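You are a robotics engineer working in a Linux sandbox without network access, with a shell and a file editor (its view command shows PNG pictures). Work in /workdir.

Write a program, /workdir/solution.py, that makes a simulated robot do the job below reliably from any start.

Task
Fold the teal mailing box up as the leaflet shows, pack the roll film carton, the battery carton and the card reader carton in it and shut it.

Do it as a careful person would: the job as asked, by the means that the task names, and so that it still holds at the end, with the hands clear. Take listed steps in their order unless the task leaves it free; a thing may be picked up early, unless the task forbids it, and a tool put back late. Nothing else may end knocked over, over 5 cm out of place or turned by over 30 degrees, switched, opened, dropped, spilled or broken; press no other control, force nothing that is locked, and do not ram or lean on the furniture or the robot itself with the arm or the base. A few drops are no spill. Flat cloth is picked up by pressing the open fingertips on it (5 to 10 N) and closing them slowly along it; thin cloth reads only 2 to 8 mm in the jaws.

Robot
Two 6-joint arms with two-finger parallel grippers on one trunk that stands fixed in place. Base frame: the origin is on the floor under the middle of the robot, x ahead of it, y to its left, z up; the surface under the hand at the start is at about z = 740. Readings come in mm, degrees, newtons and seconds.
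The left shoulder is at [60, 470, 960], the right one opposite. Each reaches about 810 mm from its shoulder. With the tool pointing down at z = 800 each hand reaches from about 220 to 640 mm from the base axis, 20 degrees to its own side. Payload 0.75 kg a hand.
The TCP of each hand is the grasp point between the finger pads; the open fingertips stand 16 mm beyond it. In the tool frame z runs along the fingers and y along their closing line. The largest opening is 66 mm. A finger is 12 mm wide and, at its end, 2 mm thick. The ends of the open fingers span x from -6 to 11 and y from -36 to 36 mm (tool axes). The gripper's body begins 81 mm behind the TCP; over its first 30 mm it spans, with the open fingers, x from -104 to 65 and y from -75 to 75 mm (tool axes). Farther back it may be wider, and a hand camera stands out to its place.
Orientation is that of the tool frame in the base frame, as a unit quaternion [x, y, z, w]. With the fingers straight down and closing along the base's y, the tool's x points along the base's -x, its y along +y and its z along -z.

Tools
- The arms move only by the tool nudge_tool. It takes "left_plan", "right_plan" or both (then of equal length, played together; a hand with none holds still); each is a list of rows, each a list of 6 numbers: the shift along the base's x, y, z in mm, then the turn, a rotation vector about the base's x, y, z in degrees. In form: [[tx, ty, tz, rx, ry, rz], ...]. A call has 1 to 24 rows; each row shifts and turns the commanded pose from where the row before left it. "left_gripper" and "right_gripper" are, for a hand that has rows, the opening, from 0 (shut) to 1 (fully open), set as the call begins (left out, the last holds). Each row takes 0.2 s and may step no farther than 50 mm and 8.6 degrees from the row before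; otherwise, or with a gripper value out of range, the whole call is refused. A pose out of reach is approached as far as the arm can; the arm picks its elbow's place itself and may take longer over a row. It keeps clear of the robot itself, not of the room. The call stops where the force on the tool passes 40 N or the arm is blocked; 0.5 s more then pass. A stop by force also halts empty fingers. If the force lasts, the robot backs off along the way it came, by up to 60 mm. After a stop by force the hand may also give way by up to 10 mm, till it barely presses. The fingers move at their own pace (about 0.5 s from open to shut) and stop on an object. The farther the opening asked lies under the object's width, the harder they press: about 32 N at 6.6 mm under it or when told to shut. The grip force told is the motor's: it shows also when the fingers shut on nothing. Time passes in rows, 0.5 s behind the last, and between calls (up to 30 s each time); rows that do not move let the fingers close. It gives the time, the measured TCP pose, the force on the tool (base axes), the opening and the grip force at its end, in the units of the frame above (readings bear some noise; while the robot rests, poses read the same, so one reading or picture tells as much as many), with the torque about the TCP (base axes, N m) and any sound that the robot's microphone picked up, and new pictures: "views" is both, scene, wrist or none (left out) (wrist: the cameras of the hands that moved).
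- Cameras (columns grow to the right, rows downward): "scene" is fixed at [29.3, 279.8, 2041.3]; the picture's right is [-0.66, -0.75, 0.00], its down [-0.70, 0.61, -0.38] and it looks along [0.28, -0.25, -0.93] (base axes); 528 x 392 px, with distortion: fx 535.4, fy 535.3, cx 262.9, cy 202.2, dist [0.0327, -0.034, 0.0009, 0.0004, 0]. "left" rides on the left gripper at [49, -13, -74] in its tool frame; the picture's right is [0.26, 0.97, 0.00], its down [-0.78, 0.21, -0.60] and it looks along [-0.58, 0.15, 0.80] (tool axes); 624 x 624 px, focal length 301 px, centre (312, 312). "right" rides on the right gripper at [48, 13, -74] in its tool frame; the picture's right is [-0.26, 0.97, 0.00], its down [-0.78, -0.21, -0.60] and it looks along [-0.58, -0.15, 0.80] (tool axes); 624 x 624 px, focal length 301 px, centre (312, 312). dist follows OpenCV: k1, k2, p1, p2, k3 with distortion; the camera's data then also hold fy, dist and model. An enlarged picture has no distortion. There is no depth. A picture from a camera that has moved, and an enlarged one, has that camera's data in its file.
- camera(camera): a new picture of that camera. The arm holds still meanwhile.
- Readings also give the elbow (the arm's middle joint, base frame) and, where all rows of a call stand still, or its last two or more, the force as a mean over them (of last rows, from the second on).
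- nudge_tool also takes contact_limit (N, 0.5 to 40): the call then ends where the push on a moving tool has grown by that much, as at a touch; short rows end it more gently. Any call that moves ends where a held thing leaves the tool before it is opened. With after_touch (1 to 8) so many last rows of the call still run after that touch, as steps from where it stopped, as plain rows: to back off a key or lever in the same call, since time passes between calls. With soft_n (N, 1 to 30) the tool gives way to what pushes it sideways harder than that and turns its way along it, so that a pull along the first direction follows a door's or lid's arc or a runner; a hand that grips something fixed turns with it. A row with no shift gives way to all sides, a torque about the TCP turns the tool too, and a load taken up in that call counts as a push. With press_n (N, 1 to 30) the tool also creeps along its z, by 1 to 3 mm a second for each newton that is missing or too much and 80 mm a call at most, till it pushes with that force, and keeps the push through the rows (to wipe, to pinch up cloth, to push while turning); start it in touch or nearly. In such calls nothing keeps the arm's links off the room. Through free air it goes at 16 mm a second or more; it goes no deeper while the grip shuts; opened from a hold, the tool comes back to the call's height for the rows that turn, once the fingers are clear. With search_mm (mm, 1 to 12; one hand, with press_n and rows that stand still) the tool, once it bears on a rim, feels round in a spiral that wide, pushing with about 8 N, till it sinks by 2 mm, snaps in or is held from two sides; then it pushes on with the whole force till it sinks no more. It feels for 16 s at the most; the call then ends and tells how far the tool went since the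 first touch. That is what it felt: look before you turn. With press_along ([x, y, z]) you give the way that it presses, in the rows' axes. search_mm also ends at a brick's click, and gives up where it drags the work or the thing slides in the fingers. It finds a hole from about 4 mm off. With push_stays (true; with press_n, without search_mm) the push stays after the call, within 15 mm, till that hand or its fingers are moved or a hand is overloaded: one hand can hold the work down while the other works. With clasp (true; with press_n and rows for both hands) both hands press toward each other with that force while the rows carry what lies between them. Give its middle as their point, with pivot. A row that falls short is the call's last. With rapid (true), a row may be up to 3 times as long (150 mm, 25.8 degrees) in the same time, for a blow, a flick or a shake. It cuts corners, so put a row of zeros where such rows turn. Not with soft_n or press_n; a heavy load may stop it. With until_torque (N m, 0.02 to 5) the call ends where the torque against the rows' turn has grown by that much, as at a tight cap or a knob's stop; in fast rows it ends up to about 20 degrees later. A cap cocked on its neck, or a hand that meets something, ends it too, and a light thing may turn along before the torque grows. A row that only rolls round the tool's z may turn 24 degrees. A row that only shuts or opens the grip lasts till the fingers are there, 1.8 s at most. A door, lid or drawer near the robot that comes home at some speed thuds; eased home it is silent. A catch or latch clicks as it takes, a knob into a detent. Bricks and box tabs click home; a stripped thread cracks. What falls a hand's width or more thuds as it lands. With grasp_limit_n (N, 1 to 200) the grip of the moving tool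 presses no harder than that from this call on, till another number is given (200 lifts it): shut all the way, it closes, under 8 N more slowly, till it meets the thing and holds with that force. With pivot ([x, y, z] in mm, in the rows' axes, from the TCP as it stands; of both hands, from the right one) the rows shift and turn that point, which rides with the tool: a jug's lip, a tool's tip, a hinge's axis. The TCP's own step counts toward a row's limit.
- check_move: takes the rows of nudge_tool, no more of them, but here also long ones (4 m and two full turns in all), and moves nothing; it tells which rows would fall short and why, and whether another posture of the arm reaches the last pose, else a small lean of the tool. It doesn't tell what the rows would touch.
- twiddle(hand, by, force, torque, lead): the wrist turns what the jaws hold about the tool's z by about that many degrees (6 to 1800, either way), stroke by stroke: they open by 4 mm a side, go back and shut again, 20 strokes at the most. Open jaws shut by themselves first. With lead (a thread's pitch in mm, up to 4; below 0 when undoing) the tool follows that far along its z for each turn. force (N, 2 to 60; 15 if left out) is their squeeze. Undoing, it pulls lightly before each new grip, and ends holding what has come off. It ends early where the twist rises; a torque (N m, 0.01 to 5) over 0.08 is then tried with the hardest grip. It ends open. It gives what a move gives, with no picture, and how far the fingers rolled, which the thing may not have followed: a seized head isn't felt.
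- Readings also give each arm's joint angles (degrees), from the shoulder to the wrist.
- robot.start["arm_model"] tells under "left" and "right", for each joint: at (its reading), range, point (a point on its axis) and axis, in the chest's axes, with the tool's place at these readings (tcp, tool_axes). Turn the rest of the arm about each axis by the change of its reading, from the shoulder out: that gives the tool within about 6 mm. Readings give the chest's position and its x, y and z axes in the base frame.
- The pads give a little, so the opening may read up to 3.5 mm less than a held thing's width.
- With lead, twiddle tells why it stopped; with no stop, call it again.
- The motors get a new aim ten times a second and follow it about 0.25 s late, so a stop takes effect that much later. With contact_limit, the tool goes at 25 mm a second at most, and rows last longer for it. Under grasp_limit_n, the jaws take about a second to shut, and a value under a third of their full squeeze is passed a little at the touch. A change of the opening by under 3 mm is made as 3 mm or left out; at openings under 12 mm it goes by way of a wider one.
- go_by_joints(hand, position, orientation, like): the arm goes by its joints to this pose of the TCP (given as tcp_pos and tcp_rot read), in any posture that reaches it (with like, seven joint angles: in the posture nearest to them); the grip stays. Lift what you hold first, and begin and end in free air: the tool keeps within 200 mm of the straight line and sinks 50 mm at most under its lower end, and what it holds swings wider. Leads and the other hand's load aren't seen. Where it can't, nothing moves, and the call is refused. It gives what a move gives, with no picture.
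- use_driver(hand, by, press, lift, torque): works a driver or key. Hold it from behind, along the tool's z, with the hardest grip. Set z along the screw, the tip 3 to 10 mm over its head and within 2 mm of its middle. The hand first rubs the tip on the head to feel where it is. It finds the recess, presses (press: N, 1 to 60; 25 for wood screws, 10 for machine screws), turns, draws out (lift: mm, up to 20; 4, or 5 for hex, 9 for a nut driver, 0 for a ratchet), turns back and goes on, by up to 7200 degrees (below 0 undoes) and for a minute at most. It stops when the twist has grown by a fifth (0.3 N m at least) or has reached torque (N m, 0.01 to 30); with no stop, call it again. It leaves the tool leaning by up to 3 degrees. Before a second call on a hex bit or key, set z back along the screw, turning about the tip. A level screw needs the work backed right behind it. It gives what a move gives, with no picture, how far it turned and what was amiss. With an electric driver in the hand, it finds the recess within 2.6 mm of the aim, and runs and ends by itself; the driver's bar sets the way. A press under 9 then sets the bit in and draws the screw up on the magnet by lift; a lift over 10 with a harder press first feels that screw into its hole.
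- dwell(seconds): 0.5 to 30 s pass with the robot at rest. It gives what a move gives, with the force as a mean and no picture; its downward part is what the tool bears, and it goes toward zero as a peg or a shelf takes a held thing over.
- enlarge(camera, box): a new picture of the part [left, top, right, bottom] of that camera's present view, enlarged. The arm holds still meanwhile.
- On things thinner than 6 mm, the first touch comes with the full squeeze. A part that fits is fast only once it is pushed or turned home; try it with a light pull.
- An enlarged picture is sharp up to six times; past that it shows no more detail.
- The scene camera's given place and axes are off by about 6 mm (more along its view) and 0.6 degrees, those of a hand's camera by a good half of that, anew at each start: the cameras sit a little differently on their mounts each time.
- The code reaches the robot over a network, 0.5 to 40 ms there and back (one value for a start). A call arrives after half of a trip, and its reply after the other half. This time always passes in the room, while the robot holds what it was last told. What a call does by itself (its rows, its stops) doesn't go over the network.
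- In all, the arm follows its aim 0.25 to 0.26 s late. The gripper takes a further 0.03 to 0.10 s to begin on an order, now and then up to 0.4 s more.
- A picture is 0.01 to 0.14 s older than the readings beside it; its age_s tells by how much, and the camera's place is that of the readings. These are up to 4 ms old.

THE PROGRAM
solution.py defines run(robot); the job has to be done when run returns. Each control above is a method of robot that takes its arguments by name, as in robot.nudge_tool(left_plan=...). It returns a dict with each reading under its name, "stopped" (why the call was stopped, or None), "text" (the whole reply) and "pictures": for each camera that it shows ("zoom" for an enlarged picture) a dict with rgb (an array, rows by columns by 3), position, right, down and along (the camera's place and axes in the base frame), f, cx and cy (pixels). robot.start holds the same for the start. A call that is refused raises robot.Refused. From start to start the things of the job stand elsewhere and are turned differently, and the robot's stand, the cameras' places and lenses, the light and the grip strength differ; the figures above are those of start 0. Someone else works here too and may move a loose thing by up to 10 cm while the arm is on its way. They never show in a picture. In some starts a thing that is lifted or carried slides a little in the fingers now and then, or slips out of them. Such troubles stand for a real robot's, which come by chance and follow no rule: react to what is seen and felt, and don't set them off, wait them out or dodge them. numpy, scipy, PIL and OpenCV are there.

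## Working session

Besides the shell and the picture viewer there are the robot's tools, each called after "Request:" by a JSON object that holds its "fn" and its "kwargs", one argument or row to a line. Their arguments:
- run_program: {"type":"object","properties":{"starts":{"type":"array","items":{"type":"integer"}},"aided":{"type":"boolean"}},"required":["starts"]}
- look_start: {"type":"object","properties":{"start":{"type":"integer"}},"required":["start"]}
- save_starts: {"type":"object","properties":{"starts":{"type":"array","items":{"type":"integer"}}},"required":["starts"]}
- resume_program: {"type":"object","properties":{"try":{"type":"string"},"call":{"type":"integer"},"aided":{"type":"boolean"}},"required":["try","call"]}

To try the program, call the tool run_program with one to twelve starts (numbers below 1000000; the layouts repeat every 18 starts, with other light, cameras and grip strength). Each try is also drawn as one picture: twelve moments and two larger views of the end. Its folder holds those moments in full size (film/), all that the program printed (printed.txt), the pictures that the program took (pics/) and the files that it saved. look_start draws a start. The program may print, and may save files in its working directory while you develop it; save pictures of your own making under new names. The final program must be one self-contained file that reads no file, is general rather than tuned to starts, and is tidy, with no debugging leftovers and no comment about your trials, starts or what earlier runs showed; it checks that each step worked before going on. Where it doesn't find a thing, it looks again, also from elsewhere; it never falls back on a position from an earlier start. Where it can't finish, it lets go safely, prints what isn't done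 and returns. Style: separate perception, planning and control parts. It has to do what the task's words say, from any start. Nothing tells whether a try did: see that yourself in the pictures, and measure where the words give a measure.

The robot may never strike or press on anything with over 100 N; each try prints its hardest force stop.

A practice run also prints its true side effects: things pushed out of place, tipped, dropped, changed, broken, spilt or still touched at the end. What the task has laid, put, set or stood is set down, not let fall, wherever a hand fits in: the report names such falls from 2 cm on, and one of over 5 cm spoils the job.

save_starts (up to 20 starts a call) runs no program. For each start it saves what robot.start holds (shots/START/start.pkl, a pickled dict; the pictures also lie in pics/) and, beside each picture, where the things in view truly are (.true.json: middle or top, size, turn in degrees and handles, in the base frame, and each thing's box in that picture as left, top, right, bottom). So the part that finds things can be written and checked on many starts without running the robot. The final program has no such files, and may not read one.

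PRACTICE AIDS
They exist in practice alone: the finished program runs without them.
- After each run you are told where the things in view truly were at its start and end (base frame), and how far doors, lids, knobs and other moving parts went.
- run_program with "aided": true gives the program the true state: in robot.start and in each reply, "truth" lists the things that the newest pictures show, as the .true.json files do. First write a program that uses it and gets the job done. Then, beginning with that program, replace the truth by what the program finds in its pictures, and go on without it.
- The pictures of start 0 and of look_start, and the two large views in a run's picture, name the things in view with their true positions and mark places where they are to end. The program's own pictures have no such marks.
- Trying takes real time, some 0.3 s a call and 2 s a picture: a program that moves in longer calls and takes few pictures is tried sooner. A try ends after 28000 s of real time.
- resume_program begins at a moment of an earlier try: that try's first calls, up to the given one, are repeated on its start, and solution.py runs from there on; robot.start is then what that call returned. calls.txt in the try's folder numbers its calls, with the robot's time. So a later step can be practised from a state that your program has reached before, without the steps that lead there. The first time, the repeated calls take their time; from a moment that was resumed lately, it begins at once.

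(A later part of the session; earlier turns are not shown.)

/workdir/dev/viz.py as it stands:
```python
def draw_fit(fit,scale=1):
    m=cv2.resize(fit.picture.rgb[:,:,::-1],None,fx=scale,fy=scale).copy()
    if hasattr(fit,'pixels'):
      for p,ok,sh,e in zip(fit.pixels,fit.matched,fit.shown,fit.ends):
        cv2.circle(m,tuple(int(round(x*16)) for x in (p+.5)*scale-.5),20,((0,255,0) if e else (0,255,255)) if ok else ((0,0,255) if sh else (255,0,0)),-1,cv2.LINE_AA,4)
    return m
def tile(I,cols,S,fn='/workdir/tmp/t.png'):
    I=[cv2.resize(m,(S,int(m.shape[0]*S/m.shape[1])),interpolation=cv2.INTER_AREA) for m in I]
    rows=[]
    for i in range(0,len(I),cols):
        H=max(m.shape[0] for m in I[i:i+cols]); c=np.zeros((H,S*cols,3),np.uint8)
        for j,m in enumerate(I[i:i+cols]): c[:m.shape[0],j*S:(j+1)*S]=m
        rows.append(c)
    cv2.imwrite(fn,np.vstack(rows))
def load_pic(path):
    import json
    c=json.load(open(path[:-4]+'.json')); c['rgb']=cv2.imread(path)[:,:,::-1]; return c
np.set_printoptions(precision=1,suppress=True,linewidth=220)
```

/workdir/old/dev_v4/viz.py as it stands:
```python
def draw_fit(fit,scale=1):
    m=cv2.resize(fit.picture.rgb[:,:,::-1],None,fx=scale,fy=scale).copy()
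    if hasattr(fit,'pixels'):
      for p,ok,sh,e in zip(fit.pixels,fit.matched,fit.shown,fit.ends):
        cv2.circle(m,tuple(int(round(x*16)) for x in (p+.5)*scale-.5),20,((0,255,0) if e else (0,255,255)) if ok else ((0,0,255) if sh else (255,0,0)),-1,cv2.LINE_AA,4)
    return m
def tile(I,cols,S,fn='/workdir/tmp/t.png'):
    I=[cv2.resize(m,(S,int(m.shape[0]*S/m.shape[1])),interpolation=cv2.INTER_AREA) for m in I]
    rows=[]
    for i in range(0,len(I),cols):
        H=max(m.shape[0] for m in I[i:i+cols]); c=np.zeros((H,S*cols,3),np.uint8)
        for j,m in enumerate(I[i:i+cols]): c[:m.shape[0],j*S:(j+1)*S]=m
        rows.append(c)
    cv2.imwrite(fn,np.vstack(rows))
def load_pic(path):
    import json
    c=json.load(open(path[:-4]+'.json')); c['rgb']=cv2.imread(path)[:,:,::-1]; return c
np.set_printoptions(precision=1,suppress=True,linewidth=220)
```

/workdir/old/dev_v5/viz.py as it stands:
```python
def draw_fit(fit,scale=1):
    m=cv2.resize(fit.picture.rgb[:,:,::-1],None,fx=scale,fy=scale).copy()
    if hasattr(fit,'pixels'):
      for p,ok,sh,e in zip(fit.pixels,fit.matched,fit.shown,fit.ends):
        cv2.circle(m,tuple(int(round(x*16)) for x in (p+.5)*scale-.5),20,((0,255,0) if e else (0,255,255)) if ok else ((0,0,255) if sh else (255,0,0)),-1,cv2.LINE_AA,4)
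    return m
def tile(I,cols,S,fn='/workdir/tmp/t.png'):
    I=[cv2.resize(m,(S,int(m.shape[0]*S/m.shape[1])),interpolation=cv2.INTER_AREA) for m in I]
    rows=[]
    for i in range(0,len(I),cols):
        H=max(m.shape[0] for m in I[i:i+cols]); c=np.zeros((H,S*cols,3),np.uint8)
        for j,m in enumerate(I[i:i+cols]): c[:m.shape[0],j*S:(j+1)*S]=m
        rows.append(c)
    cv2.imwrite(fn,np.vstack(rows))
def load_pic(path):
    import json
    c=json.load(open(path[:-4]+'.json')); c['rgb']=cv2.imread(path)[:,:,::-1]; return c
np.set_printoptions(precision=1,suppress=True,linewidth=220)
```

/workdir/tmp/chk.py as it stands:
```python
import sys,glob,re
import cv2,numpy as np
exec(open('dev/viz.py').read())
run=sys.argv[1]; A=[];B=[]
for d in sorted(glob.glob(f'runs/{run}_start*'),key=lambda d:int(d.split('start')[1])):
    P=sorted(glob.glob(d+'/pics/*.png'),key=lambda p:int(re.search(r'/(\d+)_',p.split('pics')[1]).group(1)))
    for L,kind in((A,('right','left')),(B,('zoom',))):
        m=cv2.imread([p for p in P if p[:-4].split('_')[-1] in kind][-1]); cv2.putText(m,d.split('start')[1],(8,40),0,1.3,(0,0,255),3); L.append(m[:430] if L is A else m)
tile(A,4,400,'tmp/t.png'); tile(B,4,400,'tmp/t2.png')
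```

```bash
cd /workdir && python3 tmp/chk.py 096 && md5sum solution.py old/final_v5.py && for d in runs/096_start*; do echo "$d: $(grep -c 'edge has slipped' $d/printed.txt) edge, $(grep -c 'passed its limit' $d/printed.txt) stops"; done
```

```text
57dfd8949dea9eb47ca013967483f94d  solution.py
57dfd8949dea9eb47ca013967483f94d  old/final_v5.py
runs/096_start100: 0 edge, 1 stops
runs/096_start101: 2 edge, 0 stops
runs/096_start102: 1 edge, 0 stops
runs/096_start103: 1 edge, 0 stops
runs/096_start104: 2 edge, 1 stops
runs/096_start105: 2 edge, 0 stops
runs/096_start106: 1 edge, 0 stops
runs/096_start107: 1 edge, 1 stops
runs/096_start96: 4 edge, 0 stops
runs/096_start97: 2 edge, 1 stops
runs/096_start98: 1 edge, 1 stops
runs/096_start99: 1 edge, 1 stops
```

View /workdir/tmp/t.png

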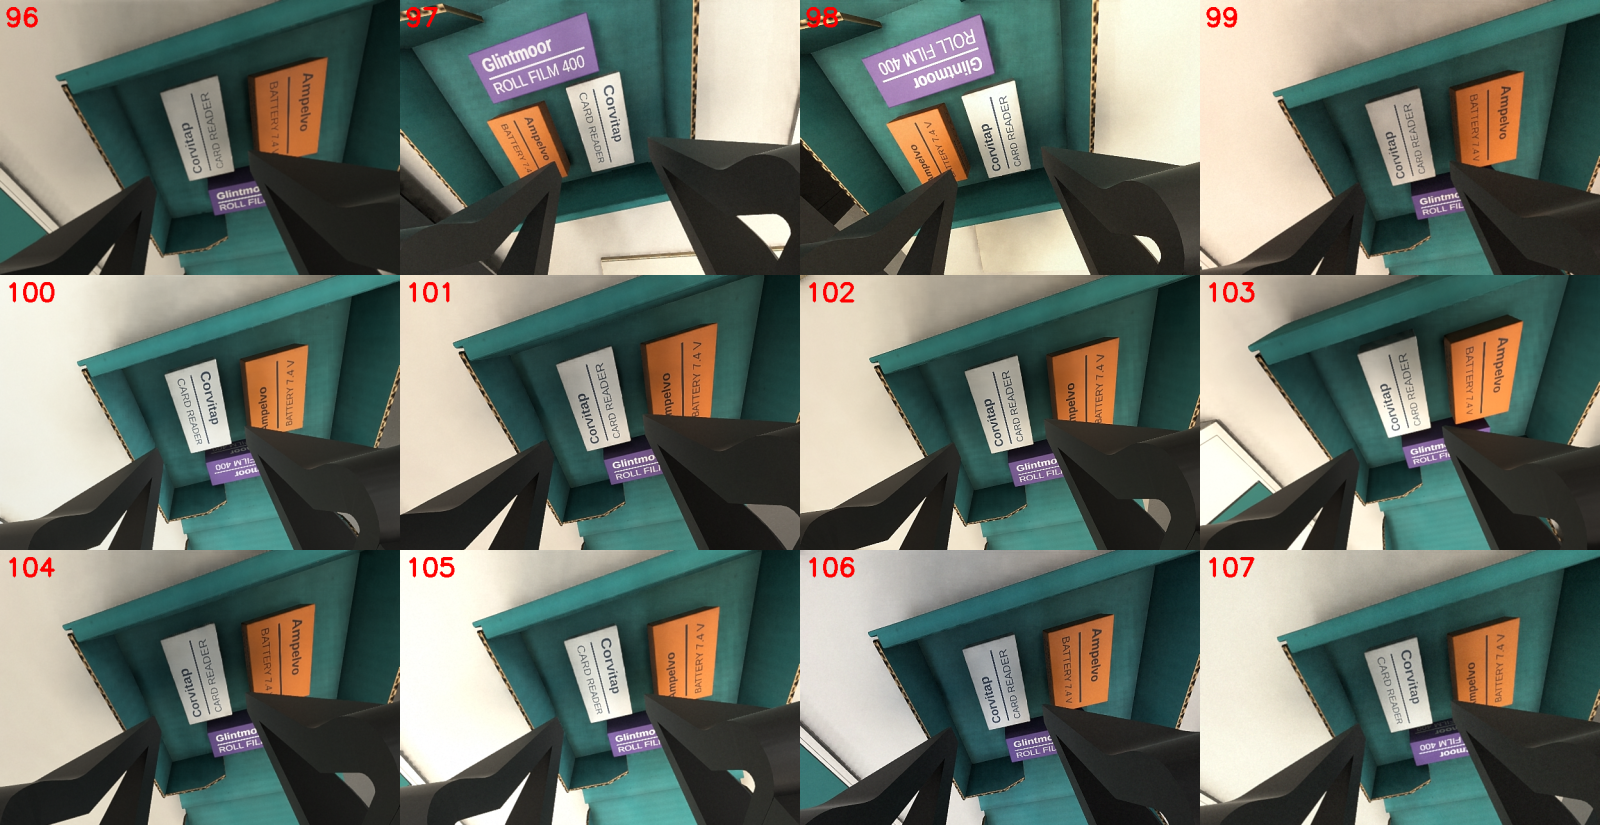

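View /workdir/tmp/t2.png

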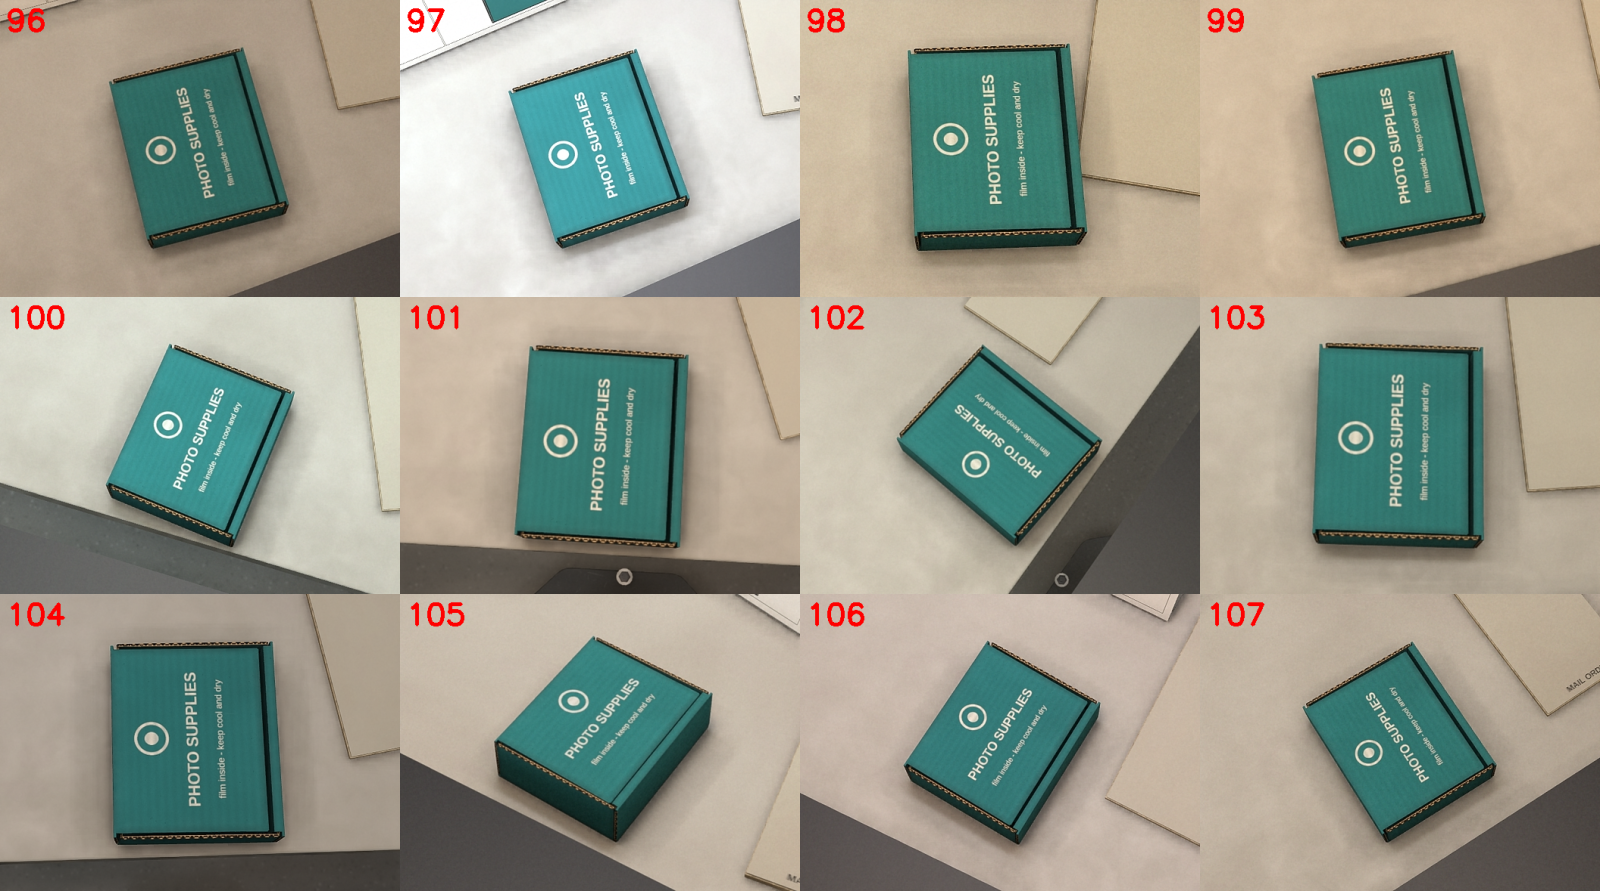

